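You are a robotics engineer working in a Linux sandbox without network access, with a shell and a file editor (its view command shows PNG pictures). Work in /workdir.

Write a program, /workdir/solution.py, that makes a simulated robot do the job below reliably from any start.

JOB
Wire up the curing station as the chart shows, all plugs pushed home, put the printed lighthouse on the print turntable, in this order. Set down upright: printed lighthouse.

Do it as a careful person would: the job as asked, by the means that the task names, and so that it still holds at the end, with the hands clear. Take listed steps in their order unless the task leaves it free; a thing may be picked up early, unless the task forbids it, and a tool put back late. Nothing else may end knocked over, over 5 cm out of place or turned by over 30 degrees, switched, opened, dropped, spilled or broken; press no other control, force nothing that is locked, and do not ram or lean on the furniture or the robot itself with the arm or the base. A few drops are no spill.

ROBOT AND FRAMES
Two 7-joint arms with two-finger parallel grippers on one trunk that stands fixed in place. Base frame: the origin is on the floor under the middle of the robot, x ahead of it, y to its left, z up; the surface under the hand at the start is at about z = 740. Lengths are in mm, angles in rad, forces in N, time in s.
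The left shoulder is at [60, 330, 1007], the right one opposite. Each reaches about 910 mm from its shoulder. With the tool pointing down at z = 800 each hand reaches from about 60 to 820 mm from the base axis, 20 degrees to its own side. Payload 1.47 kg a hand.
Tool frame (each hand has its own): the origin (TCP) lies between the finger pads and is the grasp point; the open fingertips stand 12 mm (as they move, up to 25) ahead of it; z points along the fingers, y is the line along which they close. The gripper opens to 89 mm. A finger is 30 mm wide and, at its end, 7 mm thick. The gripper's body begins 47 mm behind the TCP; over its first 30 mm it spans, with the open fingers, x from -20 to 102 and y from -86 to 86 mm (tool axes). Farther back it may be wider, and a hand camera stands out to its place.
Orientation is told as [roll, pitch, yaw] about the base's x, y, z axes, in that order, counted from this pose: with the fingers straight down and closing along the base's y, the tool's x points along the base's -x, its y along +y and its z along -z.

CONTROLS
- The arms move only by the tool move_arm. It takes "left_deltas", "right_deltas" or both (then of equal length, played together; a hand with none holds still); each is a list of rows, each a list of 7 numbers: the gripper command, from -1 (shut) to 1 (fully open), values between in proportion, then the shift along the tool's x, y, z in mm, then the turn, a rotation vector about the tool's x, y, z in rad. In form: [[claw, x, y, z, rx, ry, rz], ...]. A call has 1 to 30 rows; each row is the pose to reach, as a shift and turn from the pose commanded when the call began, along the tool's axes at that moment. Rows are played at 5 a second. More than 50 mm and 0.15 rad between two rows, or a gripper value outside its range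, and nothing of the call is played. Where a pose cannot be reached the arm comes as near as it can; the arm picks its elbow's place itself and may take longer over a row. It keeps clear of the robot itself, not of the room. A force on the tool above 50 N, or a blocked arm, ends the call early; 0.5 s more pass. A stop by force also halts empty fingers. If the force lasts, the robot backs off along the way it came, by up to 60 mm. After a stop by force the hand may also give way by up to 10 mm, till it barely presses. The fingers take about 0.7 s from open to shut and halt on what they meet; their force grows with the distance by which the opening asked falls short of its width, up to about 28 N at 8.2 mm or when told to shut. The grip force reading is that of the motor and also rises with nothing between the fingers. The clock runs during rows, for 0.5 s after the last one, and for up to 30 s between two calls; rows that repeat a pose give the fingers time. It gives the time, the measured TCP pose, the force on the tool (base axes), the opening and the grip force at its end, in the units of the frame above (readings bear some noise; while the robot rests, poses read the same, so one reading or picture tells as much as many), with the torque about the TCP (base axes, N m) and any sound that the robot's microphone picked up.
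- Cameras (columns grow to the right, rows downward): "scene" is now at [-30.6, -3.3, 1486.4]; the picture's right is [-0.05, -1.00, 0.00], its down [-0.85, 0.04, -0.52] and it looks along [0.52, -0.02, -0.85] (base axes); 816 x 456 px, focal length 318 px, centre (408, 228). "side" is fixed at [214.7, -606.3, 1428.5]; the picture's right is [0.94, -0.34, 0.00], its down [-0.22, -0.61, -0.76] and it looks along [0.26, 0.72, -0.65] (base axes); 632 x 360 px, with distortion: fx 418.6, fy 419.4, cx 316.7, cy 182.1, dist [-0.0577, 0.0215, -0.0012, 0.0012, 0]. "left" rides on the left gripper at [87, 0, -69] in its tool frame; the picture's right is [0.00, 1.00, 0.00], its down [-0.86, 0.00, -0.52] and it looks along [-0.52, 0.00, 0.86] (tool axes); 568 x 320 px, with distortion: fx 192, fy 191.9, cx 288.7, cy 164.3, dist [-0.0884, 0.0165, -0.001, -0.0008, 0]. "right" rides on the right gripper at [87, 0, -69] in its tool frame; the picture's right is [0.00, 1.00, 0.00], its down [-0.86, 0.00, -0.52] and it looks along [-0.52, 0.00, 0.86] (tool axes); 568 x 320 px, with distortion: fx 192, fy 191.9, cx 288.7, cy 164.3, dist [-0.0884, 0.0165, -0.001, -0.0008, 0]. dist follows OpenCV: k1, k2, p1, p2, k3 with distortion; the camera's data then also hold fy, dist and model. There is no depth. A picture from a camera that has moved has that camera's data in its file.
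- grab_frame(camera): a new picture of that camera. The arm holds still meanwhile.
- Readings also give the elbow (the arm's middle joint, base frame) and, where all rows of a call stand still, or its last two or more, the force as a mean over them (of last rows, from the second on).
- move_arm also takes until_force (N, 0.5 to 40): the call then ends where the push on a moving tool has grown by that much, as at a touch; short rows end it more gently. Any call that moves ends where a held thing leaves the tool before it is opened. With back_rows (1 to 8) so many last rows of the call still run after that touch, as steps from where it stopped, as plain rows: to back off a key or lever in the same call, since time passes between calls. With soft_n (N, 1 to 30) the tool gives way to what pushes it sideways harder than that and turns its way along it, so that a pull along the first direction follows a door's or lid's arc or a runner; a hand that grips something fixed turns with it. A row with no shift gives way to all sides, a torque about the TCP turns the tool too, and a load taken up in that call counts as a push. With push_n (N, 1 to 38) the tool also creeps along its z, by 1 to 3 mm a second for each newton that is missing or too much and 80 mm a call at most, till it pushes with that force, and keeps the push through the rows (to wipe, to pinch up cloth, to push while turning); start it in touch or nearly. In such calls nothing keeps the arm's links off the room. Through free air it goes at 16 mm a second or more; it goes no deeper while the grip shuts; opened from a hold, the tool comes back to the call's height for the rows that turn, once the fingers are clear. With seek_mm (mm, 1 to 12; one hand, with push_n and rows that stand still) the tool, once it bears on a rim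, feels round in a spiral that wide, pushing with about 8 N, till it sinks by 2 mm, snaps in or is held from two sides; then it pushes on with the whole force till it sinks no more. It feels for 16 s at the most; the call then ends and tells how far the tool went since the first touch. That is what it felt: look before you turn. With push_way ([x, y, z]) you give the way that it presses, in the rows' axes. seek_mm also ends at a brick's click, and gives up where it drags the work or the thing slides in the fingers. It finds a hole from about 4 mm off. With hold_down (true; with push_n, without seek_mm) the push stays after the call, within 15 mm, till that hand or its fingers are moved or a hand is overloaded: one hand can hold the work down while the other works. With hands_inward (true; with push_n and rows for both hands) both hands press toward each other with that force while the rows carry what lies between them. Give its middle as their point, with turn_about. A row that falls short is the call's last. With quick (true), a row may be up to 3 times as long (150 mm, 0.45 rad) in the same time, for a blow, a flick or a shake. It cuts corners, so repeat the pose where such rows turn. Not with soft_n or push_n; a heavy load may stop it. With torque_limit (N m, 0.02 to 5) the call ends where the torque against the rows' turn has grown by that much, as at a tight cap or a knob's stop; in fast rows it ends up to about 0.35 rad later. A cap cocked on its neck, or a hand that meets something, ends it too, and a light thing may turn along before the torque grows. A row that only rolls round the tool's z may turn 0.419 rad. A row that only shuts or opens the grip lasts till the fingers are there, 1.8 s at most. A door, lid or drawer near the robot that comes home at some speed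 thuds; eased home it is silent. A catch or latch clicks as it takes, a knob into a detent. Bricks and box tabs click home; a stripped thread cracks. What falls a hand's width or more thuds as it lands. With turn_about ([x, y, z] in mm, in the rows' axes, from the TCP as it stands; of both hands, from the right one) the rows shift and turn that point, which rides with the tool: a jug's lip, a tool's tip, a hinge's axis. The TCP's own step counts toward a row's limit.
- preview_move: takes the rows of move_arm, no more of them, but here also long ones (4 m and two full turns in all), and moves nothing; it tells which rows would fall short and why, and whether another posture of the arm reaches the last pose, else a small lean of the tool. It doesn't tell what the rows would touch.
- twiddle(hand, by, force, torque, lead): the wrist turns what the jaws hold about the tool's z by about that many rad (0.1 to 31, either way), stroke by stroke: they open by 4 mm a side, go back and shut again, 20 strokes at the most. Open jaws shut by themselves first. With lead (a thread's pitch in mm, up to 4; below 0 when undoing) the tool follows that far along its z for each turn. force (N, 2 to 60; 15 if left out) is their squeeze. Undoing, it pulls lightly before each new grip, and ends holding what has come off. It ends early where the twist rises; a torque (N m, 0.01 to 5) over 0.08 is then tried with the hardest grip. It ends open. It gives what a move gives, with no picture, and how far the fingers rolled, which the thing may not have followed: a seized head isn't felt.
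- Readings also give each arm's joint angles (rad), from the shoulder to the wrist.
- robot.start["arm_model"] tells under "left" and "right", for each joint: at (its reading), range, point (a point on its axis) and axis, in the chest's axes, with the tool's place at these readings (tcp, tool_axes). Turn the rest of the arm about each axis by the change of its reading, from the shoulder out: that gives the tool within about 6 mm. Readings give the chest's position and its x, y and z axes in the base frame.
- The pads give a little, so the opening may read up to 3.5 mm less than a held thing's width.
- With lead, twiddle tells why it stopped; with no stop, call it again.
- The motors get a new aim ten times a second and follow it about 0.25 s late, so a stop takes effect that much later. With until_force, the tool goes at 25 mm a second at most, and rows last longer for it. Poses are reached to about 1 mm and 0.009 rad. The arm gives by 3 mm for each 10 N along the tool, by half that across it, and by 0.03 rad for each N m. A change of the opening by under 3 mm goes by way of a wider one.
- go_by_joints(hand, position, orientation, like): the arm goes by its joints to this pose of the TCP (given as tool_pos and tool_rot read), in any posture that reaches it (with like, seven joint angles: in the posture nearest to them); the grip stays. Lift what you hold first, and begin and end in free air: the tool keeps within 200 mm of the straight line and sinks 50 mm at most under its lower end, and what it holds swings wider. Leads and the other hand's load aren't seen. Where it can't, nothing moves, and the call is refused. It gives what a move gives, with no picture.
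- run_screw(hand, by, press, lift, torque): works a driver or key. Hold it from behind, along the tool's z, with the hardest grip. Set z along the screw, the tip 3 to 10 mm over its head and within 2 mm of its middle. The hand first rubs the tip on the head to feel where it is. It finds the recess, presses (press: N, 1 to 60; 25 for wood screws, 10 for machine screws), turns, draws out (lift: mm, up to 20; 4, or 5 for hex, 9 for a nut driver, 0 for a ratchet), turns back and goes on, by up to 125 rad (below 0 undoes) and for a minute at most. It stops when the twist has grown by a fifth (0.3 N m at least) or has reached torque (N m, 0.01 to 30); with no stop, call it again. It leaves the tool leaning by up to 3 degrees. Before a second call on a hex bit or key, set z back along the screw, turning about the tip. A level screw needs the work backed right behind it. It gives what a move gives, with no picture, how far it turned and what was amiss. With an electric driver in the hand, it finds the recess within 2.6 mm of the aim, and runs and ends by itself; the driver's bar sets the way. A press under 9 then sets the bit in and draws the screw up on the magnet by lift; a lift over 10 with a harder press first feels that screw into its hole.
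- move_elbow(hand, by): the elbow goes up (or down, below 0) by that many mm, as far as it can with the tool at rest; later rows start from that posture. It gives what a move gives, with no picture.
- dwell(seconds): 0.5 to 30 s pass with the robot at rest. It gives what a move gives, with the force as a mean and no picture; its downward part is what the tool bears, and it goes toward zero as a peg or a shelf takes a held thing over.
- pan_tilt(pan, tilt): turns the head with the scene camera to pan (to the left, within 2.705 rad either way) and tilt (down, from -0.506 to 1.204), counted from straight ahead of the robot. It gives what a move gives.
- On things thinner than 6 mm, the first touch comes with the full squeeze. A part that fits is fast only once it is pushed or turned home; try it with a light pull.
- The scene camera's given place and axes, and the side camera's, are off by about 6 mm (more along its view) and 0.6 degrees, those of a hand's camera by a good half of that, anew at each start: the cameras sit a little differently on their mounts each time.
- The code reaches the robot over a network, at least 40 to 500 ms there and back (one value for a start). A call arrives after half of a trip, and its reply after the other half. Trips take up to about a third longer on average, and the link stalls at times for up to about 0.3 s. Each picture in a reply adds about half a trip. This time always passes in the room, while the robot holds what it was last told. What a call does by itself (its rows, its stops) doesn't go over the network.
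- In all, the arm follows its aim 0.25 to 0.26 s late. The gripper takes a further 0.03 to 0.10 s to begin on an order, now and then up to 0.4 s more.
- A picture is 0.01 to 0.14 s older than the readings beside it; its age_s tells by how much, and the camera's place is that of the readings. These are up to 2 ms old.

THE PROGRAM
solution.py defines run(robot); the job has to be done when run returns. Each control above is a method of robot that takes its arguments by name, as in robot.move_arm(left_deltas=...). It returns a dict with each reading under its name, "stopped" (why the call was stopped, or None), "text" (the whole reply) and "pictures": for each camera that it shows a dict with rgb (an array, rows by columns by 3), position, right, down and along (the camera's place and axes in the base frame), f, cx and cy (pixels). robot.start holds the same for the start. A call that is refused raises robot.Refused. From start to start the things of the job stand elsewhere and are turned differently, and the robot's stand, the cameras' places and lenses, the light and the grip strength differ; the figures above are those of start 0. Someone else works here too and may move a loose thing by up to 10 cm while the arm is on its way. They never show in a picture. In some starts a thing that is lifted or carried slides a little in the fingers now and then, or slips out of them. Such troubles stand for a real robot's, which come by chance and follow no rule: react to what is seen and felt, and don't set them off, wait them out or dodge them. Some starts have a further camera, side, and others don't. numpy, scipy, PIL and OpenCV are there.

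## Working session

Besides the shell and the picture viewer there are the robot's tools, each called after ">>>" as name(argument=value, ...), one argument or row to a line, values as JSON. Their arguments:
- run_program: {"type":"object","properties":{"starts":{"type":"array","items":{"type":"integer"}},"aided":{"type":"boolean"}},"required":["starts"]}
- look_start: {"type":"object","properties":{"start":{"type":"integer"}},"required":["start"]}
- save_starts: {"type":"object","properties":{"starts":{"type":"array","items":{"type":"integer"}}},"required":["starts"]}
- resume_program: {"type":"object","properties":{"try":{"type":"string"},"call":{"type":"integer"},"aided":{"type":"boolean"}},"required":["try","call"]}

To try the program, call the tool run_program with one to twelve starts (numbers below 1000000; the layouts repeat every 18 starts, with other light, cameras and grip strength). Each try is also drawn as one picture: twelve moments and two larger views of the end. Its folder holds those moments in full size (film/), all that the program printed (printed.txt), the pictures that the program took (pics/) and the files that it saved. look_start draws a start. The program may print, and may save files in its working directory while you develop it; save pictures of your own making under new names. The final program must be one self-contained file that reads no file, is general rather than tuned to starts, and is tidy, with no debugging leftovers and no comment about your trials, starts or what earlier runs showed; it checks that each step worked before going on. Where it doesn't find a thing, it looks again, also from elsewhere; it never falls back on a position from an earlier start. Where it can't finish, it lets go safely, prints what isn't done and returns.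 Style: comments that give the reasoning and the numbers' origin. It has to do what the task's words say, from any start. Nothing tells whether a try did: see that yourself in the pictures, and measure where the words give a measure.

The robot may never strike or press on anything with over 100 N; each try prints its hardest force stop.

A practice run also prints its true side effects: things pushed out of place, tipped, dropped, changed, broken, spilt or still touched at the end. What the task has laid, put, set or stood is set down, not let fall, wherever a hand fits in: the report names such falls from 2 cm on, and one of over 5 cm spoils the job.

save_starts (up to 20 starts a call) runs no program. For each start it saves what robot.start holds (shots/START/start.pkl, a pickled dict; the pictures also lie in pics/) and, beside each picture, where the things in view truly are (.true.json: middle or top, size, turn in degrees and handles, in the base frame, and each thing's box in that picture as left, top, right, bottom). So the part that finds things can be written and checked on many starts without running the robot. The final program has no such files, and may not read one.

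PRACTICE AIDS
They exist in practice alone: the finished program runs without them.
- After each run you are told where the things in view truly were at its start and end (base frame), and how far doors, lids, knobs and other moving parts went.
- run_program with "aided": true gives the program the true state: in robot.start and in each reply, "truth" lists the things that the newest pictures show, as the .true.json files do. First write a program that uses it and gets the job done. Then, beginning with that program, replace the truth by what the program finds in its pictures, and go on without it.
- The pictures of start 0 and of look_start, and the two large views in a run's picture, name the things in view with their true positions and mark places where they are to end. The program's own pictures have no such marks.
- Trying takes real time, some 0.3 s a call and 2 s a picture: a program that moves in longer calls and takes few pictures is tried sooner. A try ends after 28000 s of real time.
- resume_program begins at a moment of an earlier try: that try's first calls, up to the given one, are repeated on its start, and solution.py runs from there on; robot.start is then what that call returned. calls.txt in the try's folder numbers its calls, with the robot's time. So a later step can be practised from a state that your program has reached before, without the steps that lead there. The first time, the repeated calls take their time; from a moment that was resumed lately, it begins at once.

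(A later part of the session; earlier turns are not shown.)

>>> run_program(
  starts=[360,361,362,363,364,365,366,367,368,369,370,371],
)

```text
start 360: the program ran to its end; ended at 749 s after 369 calls; force stops 0; side effects: none; picture: runs/032_start360/film.png
truly, at the start (base frame, mm): red lead middle [275.0, -8.0, 742.0]; red plug middle [391.0, 28.0, 747.0], turned -89.0 degrees; red plug middle [392.0, -38.0, 747.0], turned -89.0 degrees; green lead middle [388.0, -211.0, 743.0]; green plug middle [490.0, -146.0, 747.0], turned -74.0 degrees; green plug middle [509.0, -210.0, 747.0], turned -74.0 degrees; blue lead middle [364.0, 203.0, 743.0]; blue plug middle [465.0, 269.0, 747.0], turned -72.0 degrees; blue plug middle [485.0, 206.0, 747.0], turned -72.0 degrees; yellow lead middle [415.0, -64.0, 745.0]; yellow plug middle [529.0, -29.0, 747.0], turned -89.0 degrees; yellow plug middle [531.0, -95.0, 747.0], turned -89.0 degrees; printed lighthouse middle [326.0, 312.0, 770.0], turned -150.0 degrees; print turntable top [626.0, -155.0, 816.0], turned -90.0 degrees; short mould wall middle [415.0, -445.0, 773.0], turned -90.0 degrees; long mould wall middle [461.0, -445.0, 773.0], turned -90.0 degrees
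truly, at the end (base frame, mm): red lead middle [466.0, 193.0, 758.0]; red plug middle [569.0, 305.0, 776.0], turned -90.0 degrees; red plug middle [569.0, 84.0, 776.0], turned -90.0 degrees; green lead middle [463.0, -55.0, 757.0]; green plug middle [569.0, 38.0, 776.0], turned -90.0 degrees; green plug middle [568.0, -155.0, 777.0], turned -90.0 degrees; blue lead middle [463.0, 90.0, 756.0]; blue plug middle [569.0, 185.0, 776.0], turned -90.0 degrees; blue plug middle [569.0, -8.0, 776.0], turned -90.0 degrees; yellow lead middle [467.0, -167.0, 756.0]; yellow plug middle [569.0, -54.0, 776.0], turned -90.0 degrees; yellow plug middle [569.0, -275.0, 776.0], turned -90.0 degrees; printed lighthouse middle [629.0, -154.0, 846.0], turned 161.0 degrees; print turntable top [626.0, -155.0, 816.0], turned -90.0 degrees; short mould wall middle [369.0, -445.0, 773.0], turned -90.0 degrees; short mould wall middle [415.0, -445.0, 773.0], turned -90.0 degrees
Trying anew: an arm fell short of its goal.
Done: all plugs are home, and the lighthouse stands on the turntable.

start 361: the program ran to its end; ended at 809 s after 360 calls; force stops 0; side effects: none; picture: runs/032_start361/film.png
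truly, at the start (base frame, mm): red lead middle [423.0, 17.0, 744.0]; red plug middle [514.0, 78.0, 747.0], turned -57.0 degrees; red plug middle [549.0, 23.0, 747.0], turned -57.0 degrees; green lead middle [379.0, -183.0, 743.0]; green plug middle [500.0, -179.0, 747.0], turned -104.0 degrees; green plug middle [484.0, -243.0, 747.0], turned -104.0 degrees; blue lead middle [287.0, 150.0, 743.0]; blue plug middle [397.0, 198.0, 747.0], turned -82.0 degrees; blue plug middle [406.0, 133.0, 747.0], turned -82.0 degrees; yellow lead middle [364.0, -1.0, 743.0]; yellow plug middle [483.0, -20.0, 747.0], turned -115.0 degrees; yellow plug middle [455.0, -80.0, 747.0], turned -115.0 degrees; printed lighthouse middle [501.0, 272.0, 770.0], turned -73.0 degrees; print turntable top [626.0, -205.0, 816.0], turned -90.0 degrees; short mould wall middle [415.0, -495.0, 773.0], turned -90.0 degrees; short mould wall middle [369.0, -495.0, 773.0], turned -90.0 degrees
truly, at the end (base frame, mm): red lead middle [485.0, 146.0, 766.0]; red plug middle [569.0, 34.0, 776.0], turned -90.0 degrees; red plug middle [568.0, 255.0, 777.0], turned 178.0 degrees; green lead middle [463.0, -107.0, 756.0]; green plug middle [569.0, -12.0, 776.0], turned -89.0 degrees; green plug middle [569.0, -205.0, 776.0], turned -90.0 degrees; blue lead middle [463.0, 39.0, 757.0]; blue plug middle [569.0, 135.0, 776.0], turned -90.0 degrees; blue plug middle [569.0, -58.0, 776.0], turned -90.0 degrees; yellow lead middle [467.0, -213.0, 757.0]; yellow plug middle [569.0, -104.0, 776.0], turned -90.0 degrees; yellow plug middle [569.0, -325.0, 776.0], turned -90.0 degrees; printed lighthouse middle [628.0, -205.0, 846.0], turned -119.0 degrees; print turntable top [626.0, -205.0, 816.0], turned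 -90.0 degrees; enamel pot middle [328.0, 430.0, 761.0], turned -90.0 degrees; short mould wall middle [369.0, -495.0, 773.0], turned -90.0 degrees
Trying anew: the lighthouse is no longer where it was.
Done: all plugs are home, and the lighthouse stands on the turntable.

start 362: the program ran to its end; ended at 719 s after 352 calls; force stops 0; side effects: none; picture: runs/032_start362/film.png
truly, at the start (base frame, mm): red lead middle [469.0, 67.0, 743.0]; red plug middle [580.0, 114.0, 747.0], turned -83.0 degrees; red plug middle [588.0, 49.0, 747.0], turned -83.0 degrees; green lead middle [463.0, -260.0, 743.0]; green plug middle [569.0, -202.0, 747.0], turned -72.0 degrees; green plug middle [583.0, -266.0, 747.0], turned -78.0 degrees; blue lead middle [395.0, 233.0, 743.0]; blue plug middle [511.0, 199.0, 747.0], turned -122.0 degrees; blue plug middle [476.0, 143.0, 747.0], turned -122.0 degrees; yellow lead middle [509.0, -167.0, 743.0]; yellow plug middle [604.0, -94.0, 747.0], turned -67.0 degrees; yellow plug middle [629.0, -155.0, 747.0], turned -67.0 degrees; printed lighthouse middle [571.0, 321.0, 770.0], turned 19.0 degrees; print turntable top [725.0, -205.0, 816.0], turned -90.0 degrees; enamel pot middle [428.0, 430.0, 761.0], turned -90.0 degrees; enamel pot middle [423.0, 510.0, 761.0], turned -90.0 degrees
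truly, at the end (base frame, mm): red lead middle [567.0, 143.0, 756.0]; red plug middle [669.0, 255.0, 776.0], turned -90.0 degrees; red plug middle [669.0, 34.0, 776.0], turned -90.0 degrees; green lead middle [563.0, -106.0, 757.0]; green plug middle [669.0, -12.0, 776.0], turned -90.0 degrees; green plug middle [669.0, -205.0, 776.0], turned -90.0 degrees; blue lead middle [562.0, 41.0, 757.0]; blue plug middle [669.0, 135.0, 775.0], turned -90.0 degrees; blue plug middle [669.0, -58.0, 776.0], turned -90.0 degrees; yellow lead middle [567.0, -213.0, 756.0]; yellow plug middle [669.0, -104.0, 776.0], turned -90.0 degrees; yellow plug middle [669.0, -325.0, 776.0], turned -90.0 degrees; printed lighthouse middle [725.0, -204.0, 846.0], turned 12.0 degrees; print turntable top [725.0, -205.0, 816.0], turned -90.0 degrees; enamel pot middle [428.0, 430.0, 761.0], turned -90.0 degrees; enamel pot middle [423.0, 510.0, 761.0], turned -90.0 degrees
Pushing the yellow plug home again.
Done: all plugs are home, and the lighthouse stands on the turntable.

start 363: the program ran to its end; ended at 712 s after 365 calls; force stops 0; side effects: none; picture: runs/032_start363/film.png
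truly, at the start (base frame, mm): red lead middle [245.0, -39.0, 743.0]; red plug middle [366.0, -46.0, 747.0], turned -109.0 degrees; red plug middle [344.0, -108.0, 747.0], turned -109.0 degrees; green lead middle [288.0, -253.0, 743.0]; green plug middle [397.0, -203.0, 747.0], turned -81.0 degrees; green plug middle [407.0, -268.0, 747.0], turned -81.0 degrees; blue lead middle [345.0, 127.0, 743.0]; blue plug middle [449.0, 190.0, 747.0], turned -74.0 degrees; blue plug middle [466.0, 127.0, 747.0], turned -74.0 degrees; yellow lead middle [347.0, -96.0, 743.0]; yellow plug middle [460.0, -55.0, 747.0], turned -86.0 degrees; yellow plug middle [465.0, -121.0, 747.0], turned -86.0 degrees; printed lighthouse middle [368.0, 257.0, 770.0], turned 126.0 degrees; print turntable top [576.0, -205.0, 816.0], turned -90.0 degrees; red tape gun middle [462.0, 449.0, 769.0], turned 10.0 degrees; enamel pot middle [278.0, 430.0, 761.0], turned -90.0 degrees
truly, at the end (base frame, mm): red lead middle [417.0, 146.0, 758.0]; red plug middle [519.0, 255.0, 776.0], turned -90.0 degrees; red plug middle [519.0, 34.0, 776.0], turned -90.0 degrees; green lead middle [413.0, -109.0, 758.0]; green plug middle [519.0, -12.0, 776.0], turned -90.0 degrees; green plug middle [519.0, -205.0, 776.0], turned -90.0 degrees; blue lead middle [413.0, 37.0, 756.0]; blue plug middle [519.0, 135.0, 776.0], turned -90.0 degrees; blue plug middle [519.0, -58.0, 776.0], turned -90.0 degrees; yellow lead middle [418.0, -215.0, 757.0]; yellow plug middle [519.0, -104.0, 776.0], turned -89.0 degrees; yellow plug middle [519.0, -325.0, 777.0], turned -90.0 degrees; printed lighthouse middle [576.0, -203.0, 846.0], turned 49.0 degrees; print turntable top [576.0, -205.0, 816.0], turned -90.0 degrees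; short mould wall middle [319.0, -495.0, 773.0], turned -90.0 degrees; short mould wall middle [365.0, -495.0, 773.0], turned -90.0 degrees
Trying anew: the lighthouse is no longer where it was.
Done: all plugs are home, and the lighthouse stands on the turntable.

start 364: the program ran to its end; ended at 853 s after 416 calls; force stops 0; side effects: none; picture: runs/032_start364/film.png
truly, at the start (base frame, mm): red lead middle [311.0, 103.0, 743.0]; red plug middle [430.0, 80.0, 747.0], turned -117.0 degrees; red plug middle [400.0, 21.0, 747.0], turned -117.0 degrees; green lead middle [346.0, -203.0, 743.0]; green plug middle [449.0, -141.0, 747.0], turned -75.0 degrees; green plug middle [466.0, -205.0, 747.0], turned -75.0 degrees; blue lead middle [388.0, 303.0, 743.0]; blue plug middle [503.0, 267.0, 747.0], turned -123.0 degrees; blue plug middle [467.0, 212.0, 747.0], turned -123.0 degrees; yellow lead middle [348.0, 6.0, 743.0]; yellow plug middle [469.0, -21.0, 747.0], turned -126.0 degrees; yellow plug middle [430.0, -74.0, 747.0], turned -126.0 degrees; printed lighthouse middle [380.0, 169.0, 770.0], turned -149.0 degrees; print turntable top [576.0, -155.0, 816.0], turned -90.0 degrees; wiring chart middle [752.0, 45.0, 873.0], turned -86.0 degrees; long mould wall middle [457.0, -445.0, 773.0], turned -90.0 degrees
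truly, at the end (base frame, mm): red lead middle [417.0, 193.0, 756.0]; red plug middle [519.0, 305.0, 776.0], turned -90.0 degrees; red plug middle [519.0, 84.0, 776.0], turned -90.0 degrees; green lead middle [413.0, -60.0, 756.0]; green plug middle [519.0, 38.0, 776.0], turned -90.0 degrees; green plug middle [519.0, -155.0, 776.0], turned -90.0 degrees; blue lead middle [413.0, 86.0, 758.0]; blue plug middle [519.0, 185.0, 777.0], turned -90.0 degrees; blue plug middle [519.0, -8.0, 776.0], turned -90.0 degrees; yellow lead middle [418.0, -170.0, 757.0]; yellow plug middle [519.0, -54.0, 776.0], turned -90.0 degrees; yellow plug middle [519.0, -275.0, 776.0], turned -90.0 degrees; printed lighthouse middle [574.0, -157.0, 846.0], turned -153.0 degrees; print turntable top [576.0, -155.0, 816.0], turned -90.0 degrees; short mould wall middle [319.0, -445.0, 773.0], turned -90.0 degrees; short mould wall middle [365.0, -445.0, 773.0], turned -90.0 degrees
Pushing the blue plug home again.
Pushing the yellow plug home again.
Trying anew: the lighthouse is no longer where it was.
Done: all plugs are home, and the lighthouse stands on the turntable.

start 365: the program ran to its end; ended at 1537 s after 1044 calls; force stops 0; side effects: none; picture: runs/032_start365/film.png
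truly, at the start (base frame, mm): red lead middle [329.0, 71.0, 744.0]; red plug middle [448.0, 81.0, 747.0], turned -100.0 degrees; red plug middle [438.0, 16.0, 747.0], turned -102.0 degrees; green lead middle [325.0, -259.0, 743.0]; green plug middle [426.0, -193.0, 747.0], turned -73.0 degrees; green plug middle [445.0, -256.0, 747.0], turned -73.0 degrees; blue lead middle [418.0, 84.0, 743.0]; blue plug middle [539.0, 91.0, 747.0], turned -103.0 degrees; blue plug middle [523.0, 26.0, 747.0], turned -103.0 degrees; yellow lead middle [344.0, -65.0, 743.0]; yellow plug middle [464.0, -69.0, 747.0], turned -108.0 degrees; yellow plug middle [444.0, -132.0, 747.0], turned -108.0 degrees; printed lighthouse middle [521.0, 274.0, 770.0], turned 170.0 degrees; print turntable top [626.0, -205.0, 816.0], turned -90.0 degrees; short mould wall middle [415.0, -495.0, 773.0], turned -90.0 degrees; long mould wall middle [461.0, -495.0, 773.0], turned -90.0 degrees
truly, at the end (base frame, mm): red lead middle [485.0, 306.0, 753.0]; red plug middle [569.0, 255.0, 776.0], turned -90.0 degrees; red plug middle [518.0, 211.0, 747.0], turned 60.0 degrees; green lead middle [463.0, -106.0, 757.0]; green plug middle [569.0, -12.0, 776.0], turned -90.0 degrees; green plug middle [569.0, -205.0, 776.0], turned -90.0 degrees; blue lead middle [439.0, -56.0, 752.0]; blue plug middle [464.0, 67.0, 750.0], turned 8.0 degrees; blue plug middle [568.0, -58.0, 777.0], turned -90.0 degrees; yellow lead middle [467.0, -213.0, 758.0]; yellow plug middle [569.0, -104.0, 776.0], turned -90.0 degrees; yellow plug middle [569.0, -325.0, 776.0], turned -90.0 degrees; printed lighthouse middle [389.0, 348.0, 770.0], turned 101.0 degrees; print turntable top [626.0, -205.0, 816.0], turned -90.0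 degrees; enamel pot middle [328.0, 430.0, 761.0], turned -90.0 degrees; short mould wall middle [369.0, -495.0, 773.0], turned -90.0 degrees
Trying anew: an arm fell short of its goal.
Trying anew: the blue plug is not between the fingers.
Trying anew: an arm fell short of its goal.
Trying anew: the fingers did not close on the blue plug alone.
Trying anew: the fingers did not close on the blue plug alone.
Trying anew: the fingers did not close on the blue plug alone.
Trying anew: the fingers did not close on the blue plug alone.
Trying anew: the fingers did not close on the blue plug alone.
Trying anew: the fingers did not close on the blue plug alone.
Trying anew: the fingers did not close on the blue plug alone.
Trying anew: the fingers did not close on the blue plug alone.
Trying anew: the fingers did not close on the blue plug alone.
Trying anew: the fingers did not close on the blue plug alone.
Trying anew: the fingers did not close on the blue plug alone.
Trying anew: the fingers did not close on the blue plug alone.
Trying anew: the fingers did not close on the blue plug alone.
Trying anew: the fingers did not close on the blue plug alone.
Trying anew: the fingers did not close on the blue plug alone.
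Trying anew: the fingers did not close on the blue plug alone.
Trying anew: the fingers did not close on the blue plug alone.
Trying anew: the fingers did not close on the blue plug alone.
Trying anew: the fingers did not close on the blue plug alone.
Trying anew: the fingers did not close on the blue plug alone.
Trying anew: the fingers did not close on the blue plug alone.
Giving up: the wiring does not come right. Not done: the red lead's timer end, the blue lead's device end, the lighthouse.

start 366: the program ran to its end; ended at 725 s after 355 calls; force stops 0; side effects: none; picture: runs/032_start366/film.png
truly, at the start (base frame, mm): red lead middle [464.0, 31.0, 748.0]; red plug middle [584.0, 8.0, 747.0], turned -120.0 degrees; red plug middle [550.0, -49.0, 747.0], turned -120.0 degrees; green lead middle [381.0, -331.0, 743.0]; green plug middle [488.0, -274.0, 747.0], turned -78.0 degrees; green plug middle [502.0, -339.0, 747.0], turned -78.0 degrees; blue lead middle [365.0, 49.0, 743.0]; blue plug middle [483.0, 76.0, 747.0], turned -93.0 degrees; blue plug middle [479.0, 10.0, 747.0], turned -93.0 degrees; yellow lead middle [411.0, -106.0, 743.0]; yellow plug middle [531.0, -97.0, 747.0], turned -101.0 degrees; yellow plug middle [518.0, -161.0, 747.0], turned -101.0 degrees; printed lighthouse middle [462.0, 244.0, 770.0], turned -30.0 degrees; print turntable top [676.0, -255.0, 816.0], turned -90.0 degrees; enamel pot middle [378.0, 380.0, 761.0], turned -90.0 degrees; red tape gun middle [562.0, 399.0, 769.0], turned 10.0 degrees
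truly, at the end (base frame, mm): red lead middle [516.0, 90.0, 759.0]; red plug middle [619.0, 205.0, 776.0], turned -90.0 degrees; red plug middle [619.0, -16.0, 776.0], turned -90.0 degrees; green lead middle [513.0, -159.0, 757.0]; green plug middle [619.0, -62.0, 776.0], turned -90.0 degrees; green plug middle [619.0, -255.0, 776.0], turned -90.0 degrees; blue lead middle [513.0, -13.0, 756.0]; blue plug middle [619.0, 85.0, 776.0], turned -90.0 degrees; blue plug middle [618.0, -108.0, 776.0], turned -90.0 degrees; yellow lead middle [517.0, -263.0, 757.0]; yellow plug middle [619.0, -154.0, 776.0], turned -90.0 degrees; yellow plug middle [619.0, -375.0, 776.0], turned -90.0 degrees; printed lighthouse middle [675.0, -255.0, 846.0], turned -81.0 degrees; print turntable top [676.0, -255.0, 816.0], turned -90.0 degrees; enamel pot middle [378.0, 380.0, 761.0], turned -90.0 degrees; enamel pot middle [373.0, 460.0, 761.0], turned -90.0 degrees
Done: all plugs are home, and the lighthouse stands on the turntable.

start 367: the program ran to its end; ended at 652 s after 298 calls; force stops 0; side effects: none; picture: runs/032_start367/film.png
truly, at the start (base frame, mm): red lead middle [362.0, 139.0, 744.0]; red plug middle [473.0, 92.0, 747.0], turned -129.0 degrees; red plug middle [431.0, 40.0, 747.0], turned -129.0 degrees; green lead middle [286.0, -257.0, 743.0]; green plug middle [391.0, -198.0, 747.0], turned -76.0 degrees; green plug middle [407.0, -262.0, 747.0], turned -76.0 degrees; blue lead middle [353.0, 124.0, 745.0]; blue plug middle [434.0, 211.0, 747.0], turned -59.0 degrees; blue plug middle [470.0, 158.0, 748.0], turned -58.0 degrees; yellow lead middle [346.0, -32.0, 743.0]; yellow plug middle [460.0, -72.0, 747.0], turned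 -126.0 degrees; yellow plug middle [421.0, -126.0, 747.0], turned -126.0 degrees; printed lighthouse middle [415.0, 328.0, 770.0], turned 93.0 degrees; print turntable top [576.0, -205.0, 816.0], turned -90.0 degrees; long mould wall middle [411.0, -495.0, 773.0], turned -90.0 degrees; short mould wall middle [365.0, -495.0, 773.0], turned -90.0 degrees
truly, at the end (base frame, mm): red lead middle [416.0, 144.0, 757.0]; red plug middle [519.0, 255.0, 776.0], turned -90.0 degrees; red plug middle [519.0, 34.0, 776.0], turned -90.0 degrees; green lead middle [413.0, -106.0, 757.0]; green plug middle [519.0, -12.0, 776.0], turned -90.0 degrees; green plug middle [519.0, -205.0, 776.0], turned -90.0 degrees; blue lead middle [413.0, 35.0, 757.0]; blue plug middle [518.0, 135.0, 777.0], turned -90.0 degrees; blue plug middle [519.0, -58.0, 776.0], turned -90.0 degrees; yellow lead middle [417.0, -213.0, 757.0]; yellow plug middle [519.0, -104.0, 776.0], turned -90.0 degrees; yellow plug middle [519.0, -325.0, 776.0], turned -90.0 degrees; printed lighthouse middle [576.0, -204.0, 846.0], turned 17.0 degrees; print turntable top [576.0, -205.0, 816.0], turned -90.0 degrees; short mould wall middle [319.0, -495.0, 773.0], turned -90.0 degrees; short mould wall middle [365.0, -495.0, 773.0], turned -90.0 degrees
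Done: all plugs are home, and the lighthouse stands on the turntable.

start 368: the program ran to its end; ended at 848 s after 386 calls; force stops 0; side effects: none; picture: runs/032_start368/film.png
truly, at the start (base frame, mm): red lead middle [322.0, 57.0, 743.0]; red plug middle [437.0, 20.0, 747.0], turned -123.0 degrees; red plug middle [401.0, -35.0, 747.0], turned -123.0 degrees; green lead middle [326.0, -337.0, 743.0]; green plug middle [413.0, -254.0, 747.0], turned -62.0 degrees; green plug middle [444.0, -312.0, 747.0], turned -62.0 degrees; blue lead middle [274.0, 123.0, 744.0]; blue plug middle [389.0, 162.0, 747.0], turned -88.0 degrees; blue plug middle [392.0, 96.0, 747.0], turned -87.0 degrees; yellow lead middle [309.0, -131.0, 743.0]; yellow plug middle [429.0, -119.0, 747.0], turned -100.0 degrees; yellow plug middle [418.0, -184.0, 747.0], turned -100.0 degrees; printed lighthouse middle [298.0, 253.0, 770.0], turned 28.0 degrees; print turntable top [576.0, -255.0, 816.0], turned -90.0 degrees; long mould wall middle [411.0, -545.0, 773.0], turned -90.0 degrees; short mould wall middle [365.0, -545.0, 773.0], turned -90.0 degrees
truly, at the end (base frame, mm): red lead middle [417.0, 96.0, 756.0]; red plug middle [519.0, 205.0, 776.0], turned -90.0 degrees; red plug middle [519.0, -16.0, 776.0], turned -90.0 degrees; green lead middle [413.0, -157.0, 756.0]; green plug middle [519.0, -62.0, 776.0], turned -90.0 degrees; green plug middle [519.0, -255.0, 776.0], turned -90.0 degrees; blue lead middle [413.0, -13.0, 758.0]; blue plug middle [519.0, 85.0, 776.0], turned -90.0 degrees; blue plug middle [519.0, -108.0, 776.0], turned -90.0 degrees; yellow lead middle [417.0, -264.0, 757.0]; yellow plug middle [519.0, -154.0,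 776.0], turned -90.0 degrees; yellow plug middle [519.0, -375.0, 776.0], turned -90.0 degrees; printed lighthouse middle [577.0, -254.0, 846.0], turned 27.0 degrees; print turntable top [576.0, -255.0, 816.0], turned -90.0 degrees; enamel pot middle [278.0, 380.0, 761.0], turned -90.0 degrees; enamel pot middle [273.0, 460.0, 761.0], turned -90.0 degrees
Trying anew: an arm fell short of its goal.
While letting go: an arm fell short of its goal.
Trying anew: a lead hangs in the fingers.
Pushing the red plug home again.
Done: all plugs are home, and the lighthouse stands on the turntable.

start 369: the program ran to its end; ended at 805 s after 368 calls; force stops 0; side effects: none; picture: runs/032_start369/film.png
truly, at the start (base frame, mm): red lead middle [259.0, 121.0, 743.0]; red plug middle [373.0, 161.0, 747.0], turned -86.0 degrees; red plug middle [377.0, 95.0, 747.0], turned -86.0 degrees; green lead middle [294.0, -128.0, 743.0]; green plug middle [413.0, -107.0, 747.0], turned -96.0 degrees; green plug middle [406.0, -172.0, 747.0], turned -96.0 degrees; blue lead middle [329.0, 296.0, 743.0]; blue plug middle [449.0, 283.0, 747.0], turned -112.0 degrees; blue plug middle [424.0, 222.0, 747.0], turned -112.0 degrees; yellow lead middle [309.0, -35.0, 743.0]; yellow plug middle [405.0, 38.0, 747.0], turned -68.0 degrees; yellow plug middle [429.0, -23.0, 747.0], turned -68.0 degrees; printed lighthouse middle [369.0, 384.0, 770.0], turned -177.0 degrees; print turntable top [575.0, -105.0, 816.0], turned -90.0 degrees; red tape gun middle [462.0, 549.0, 769.0], turned 10.0 degrees; enamel pot middle [278.0, 530.0, 761.0], turned -90.0 degrees
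truly, at the end (base frame, mm): red lead middle [416.0, 243.0, 759.0]; red plug middle [518.0, 355.0, 777.0], turned -90.0 degrees; red plug middle [518.0, 134.0, 777.0], turned -90.0 degrees; green lead middle [413.0, -6.0, 757.0]; green plug middle [518.0, 88.0, 775.0], turned -90.0 degrees; green plug middle [518.0, -105.0, 777.0], turned -90.0 degrees; blue lead middle [413.0, 138.0, 758.0]; blue plug middle [518.0, 235.0, 777.0], turned -90.0 degrees; blue plug middle [519.0, 42.0, 776.0], turned -90.0 degrees; yellow lead middle [417.0, -113.0, 756.0]; yellow plug middle [518.0, -4.0, 775.0], turned -90.0 degrees; yellow plug middle [519.0, -225.0, 776.0], turned -90.0 degrees; printed lighthouse middle [574.0, -108.0, 846.0], turned -178.0 degrees; print turntable top [575.0, -105.0, 816.0], turned -90.0 degrees; short mould wall middle [319.0, -395.0, 773.0], turned -90.0 degrees; short mould wall middle [365.0, -395.0, 773.0], turned -90.0 degrees
Done: all plugs are home, and the lighthouse stands on the turntable.

start 370: the program ran to its end; ended at 794 s after 345 calls; force stops 0; side effects: none; picture: runs/032_start370/film.png
truly, at the start (base frame, mm): red lead middle [427.0, 189.0, 743.0]; red plug middle [540.0, 147.0, 747.0], turned -125.0 degrees; red plug middle [502.0, 94.0, 747.0], turned -125.0 degrees; green lead middle [432.0, -220.0, 743.0]; green plug middle [538.0, -163.0, 747.0], turned -77.0 degrees; green plug middle [553.0, -227.0, 747.0], turned -77.0 degrees; blue lead middle [370.0, 226.0, 744.0]; blue plug middle [451.0, 316.0, 747.0], turned -58.0 degrees; blue plug middle [486.0, 259.0, 747.0], turned -57.0 degrees; yellow lead middle [488.0, 8.0, 743.0]; yellow plug middle [604.0, -23.0, 747.0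], turned -121.0 degrees; yellow plug middle [571.0, -80.0, 747.0], turned -121.0 degrees; printed lighthouse middle [500.0, 387.0, 770.0], turned -158.0 degrees; print turntable top [676.0, -105.0, 816.0], turned -90.0 degrees; short mould wall middle [465.0, -395.0, 773.0], turned -90.0 degrees; short mould wall middle [419.0, -395.0, 773.0], turned -90.0 degrees
truly, at the end (base frame, mm): red lead middle [517.0, 243.0, 756.0]; red plug middle [619.0, 355.0, 776.0], turned -90.0 degrees; red plug middle [619.0, 134.0, 776.0], turned -90.0 degrees; green lead middle [513.0, -10.0, 758.0]; green plug middle [619.0, 88.0, 776.0], turned -90.0 degrees; green plug middle [619.0, -105.0, 776.0], turned -90.0 degrees; blue lead middle [513.0, 137.0, 757.0]; blue plug middle [619.0, 235.0, 776.0], turned -90.0 degrees; blue plug middle [619.0, 42.0, 776.0], turned -90.0 degrees; yellow lead middle [517.0, -113.0, 757.0]; yellow plug middle [619.0, -4.0, 776.0], turned -90.0 degrees; yellow plug middle [619.0, -225.0, 776.0], turned -90.0 degrees; printed lighthouse middle [676.0, -105.0, 846.0], turned 174.0 degrees; print turntable top [676.0, -105.0, 816.0], turned -90.0 degrees; short mould wall middle [419.0, -395.0, 773.0], turned -90.0 degrees; short mould wall middle [465.0, -395.0, 773.0], turned -90.0 degrees
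Done: all plugs are home, and the lighthouse stands on the turntable.

start 371: the program ran to its end; ended at 698 s after 351 calls; force stops 0; side effects: none; picture: runs/032_start371/film.png
truly, at the start (base frame, mm): red lead middle [312.0, -28.0, 744.0]; red plug middle [429.0, 30.0, 747.0], turned -79.0 degrees; red plug middle [420.0, -38.0, 747.0], turned -69.0 degrees; green lead middle [264.0, -92.0, 745.0]; green plug middle [382.0, -119.0, 747.0], turned -119.0 degrees; green plug middle [349.0, -178.0, 747.0], turned -122.0 degrees; blue lead middle [353.0, 197.0, 743.0]; blue plug middle [457.0, 259.0, 747.0], turned -75.0 degrees; blue plug middle [473.0, 195.0, 747.0], turned -75.0 degrees; yellow lead middle [340.0, -92.0, 754.0]; yellow plug middle [451.0, -84.0, 749.0], turned -102.0 degrees; yellow plug middle [457.0, -134.0, 750.0], turned -106.0 degrees; printed lighthouse middle [390.0, 290.0, 770.0], turned -68.0 degrees; print turntable top [576.0, -205.0, 816.0], turned -90.0 degrees; long mould wall middle [411.0, -495.0, 773.0], turned -90.0 degrees; long mould wall middle [457.0, -495.0, 773.0], turned -90.0 degrees
truly, at the end (base frame, mm): red lead middle [417.0, 144.0, 755.0]; red plug middle [519.0, 255.0, 776.0], turned -90.0 degrees; red plug middle [519.0, 34.0, 776.0], turned -90.0 degrees; green lead middle [413.0, -112.0, 762.0]; green plug middle [519.0, -205.0, 776.0], turned 141.0 degrees; green plug middle [519.0, -12.0, 776.0], turned 88.0 degrees; blue lead middle [413.0, 36.0, 756.0]; blue plug middle [519.0, 135.0, 776.0], turned -90.0 degrees; blue plug middle [519.0, -58.0, 776.0], turned -90.0 degrees; yellow lead middle [417.0, -212.0, 763.0]; yellow plug middle [519.0, -104.0, 776.0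], turned -90.0 degrees; yellow plug middle [518.0, -325.0, 777.0], turned -90.0 degrees; printed lighthouse middle [576.0, -207.0, 846.0], turned -152.0 degrees; print turntable top [576.0, -205.0, 816.0], turned -90.0 degrees; short mould wall middle [319.0, -495.0, 773.0], turned -90.0 degrees; short mould wall middle [365.0, -495.0, 773.0], turned -90.0 degrees
Done: all plugs are home, and the lighthouse stands on the turntable.
```

View /workdir/runs/032_start365/film.png

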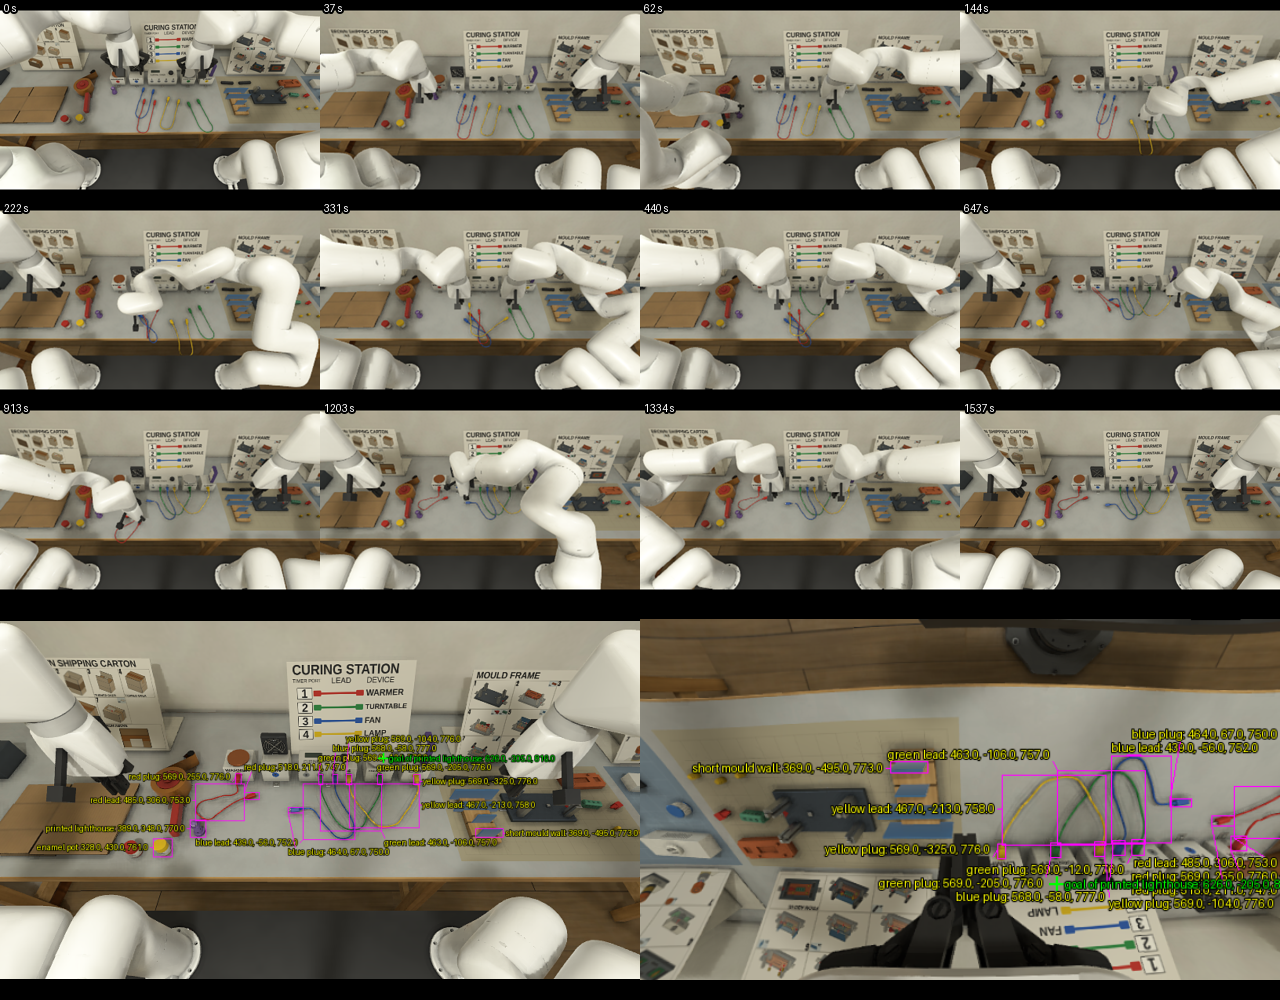

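```bash
cd /workdir && cp solution.py old/solution_final_032.py; ls runs/032_start365 runs/032_start365/film; ls runs/032_start365/pics | wc -l; head -30 runs/032_start365/calls.txt | cut -c1-300; wc -l src/*
```

```text
runs/032_start365:
calls.txt
film
film.png
pics
printed.txt
solution.py

runs/032_start365/film:
00_0s.png
01_37s.png
02_62s.png
03_144s.png
04_222s.png
05_331s.png
06_440s.png
07_647s.png
08_913s.png
09_1203s.png
10_1334s.png
11_1537s.png
386
1 2.3 s move_arm
2 3.5 s pan_tilt
3 3.6 s grab_frame
4 6.3 s move_arm
5 6.4 s grab_frame
6 9.3 s move_arm
7 9.4 s grab_frame
8 11.7 s move_arm
9 11.8 s grab_frame
10 13.6 s move_arm
11 13.9 s grab_frame
12 16.3 s move_arm
13 18.5 s move_arm
14 18.6 s grab_frame
15 21.5 s move_arm
16 21.8 s grab_frame
17 24.0 s move_arm
18 24.1 s grab_frame
19 26.0 s move_arm
20 26.1 s grab_frame
21 28.4 s move_arm
22 30.1 s move_arm
23 32.5 s move_arm
24 32.6 s grab_frame
25 32.8 s grab_frame
26 36.6 s move_arm
27 36.7 s grab_frame
28 37.0 s preview_move
29 37.1 s preview_move
30 37.3 s preview_move
   105 src/a_head.py
   107 src/b_view.py
   131 src/c_station.py
   108 src/d_shapes.py
    94 src/e_bench.py
   205 src/e_survey.py
   123 src/f_grasp.py
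   199 src/g_arms.py
   203 src/h_plan.py
   439 src/i_job.py
   258 src/j_tower.py
  1972 total
```

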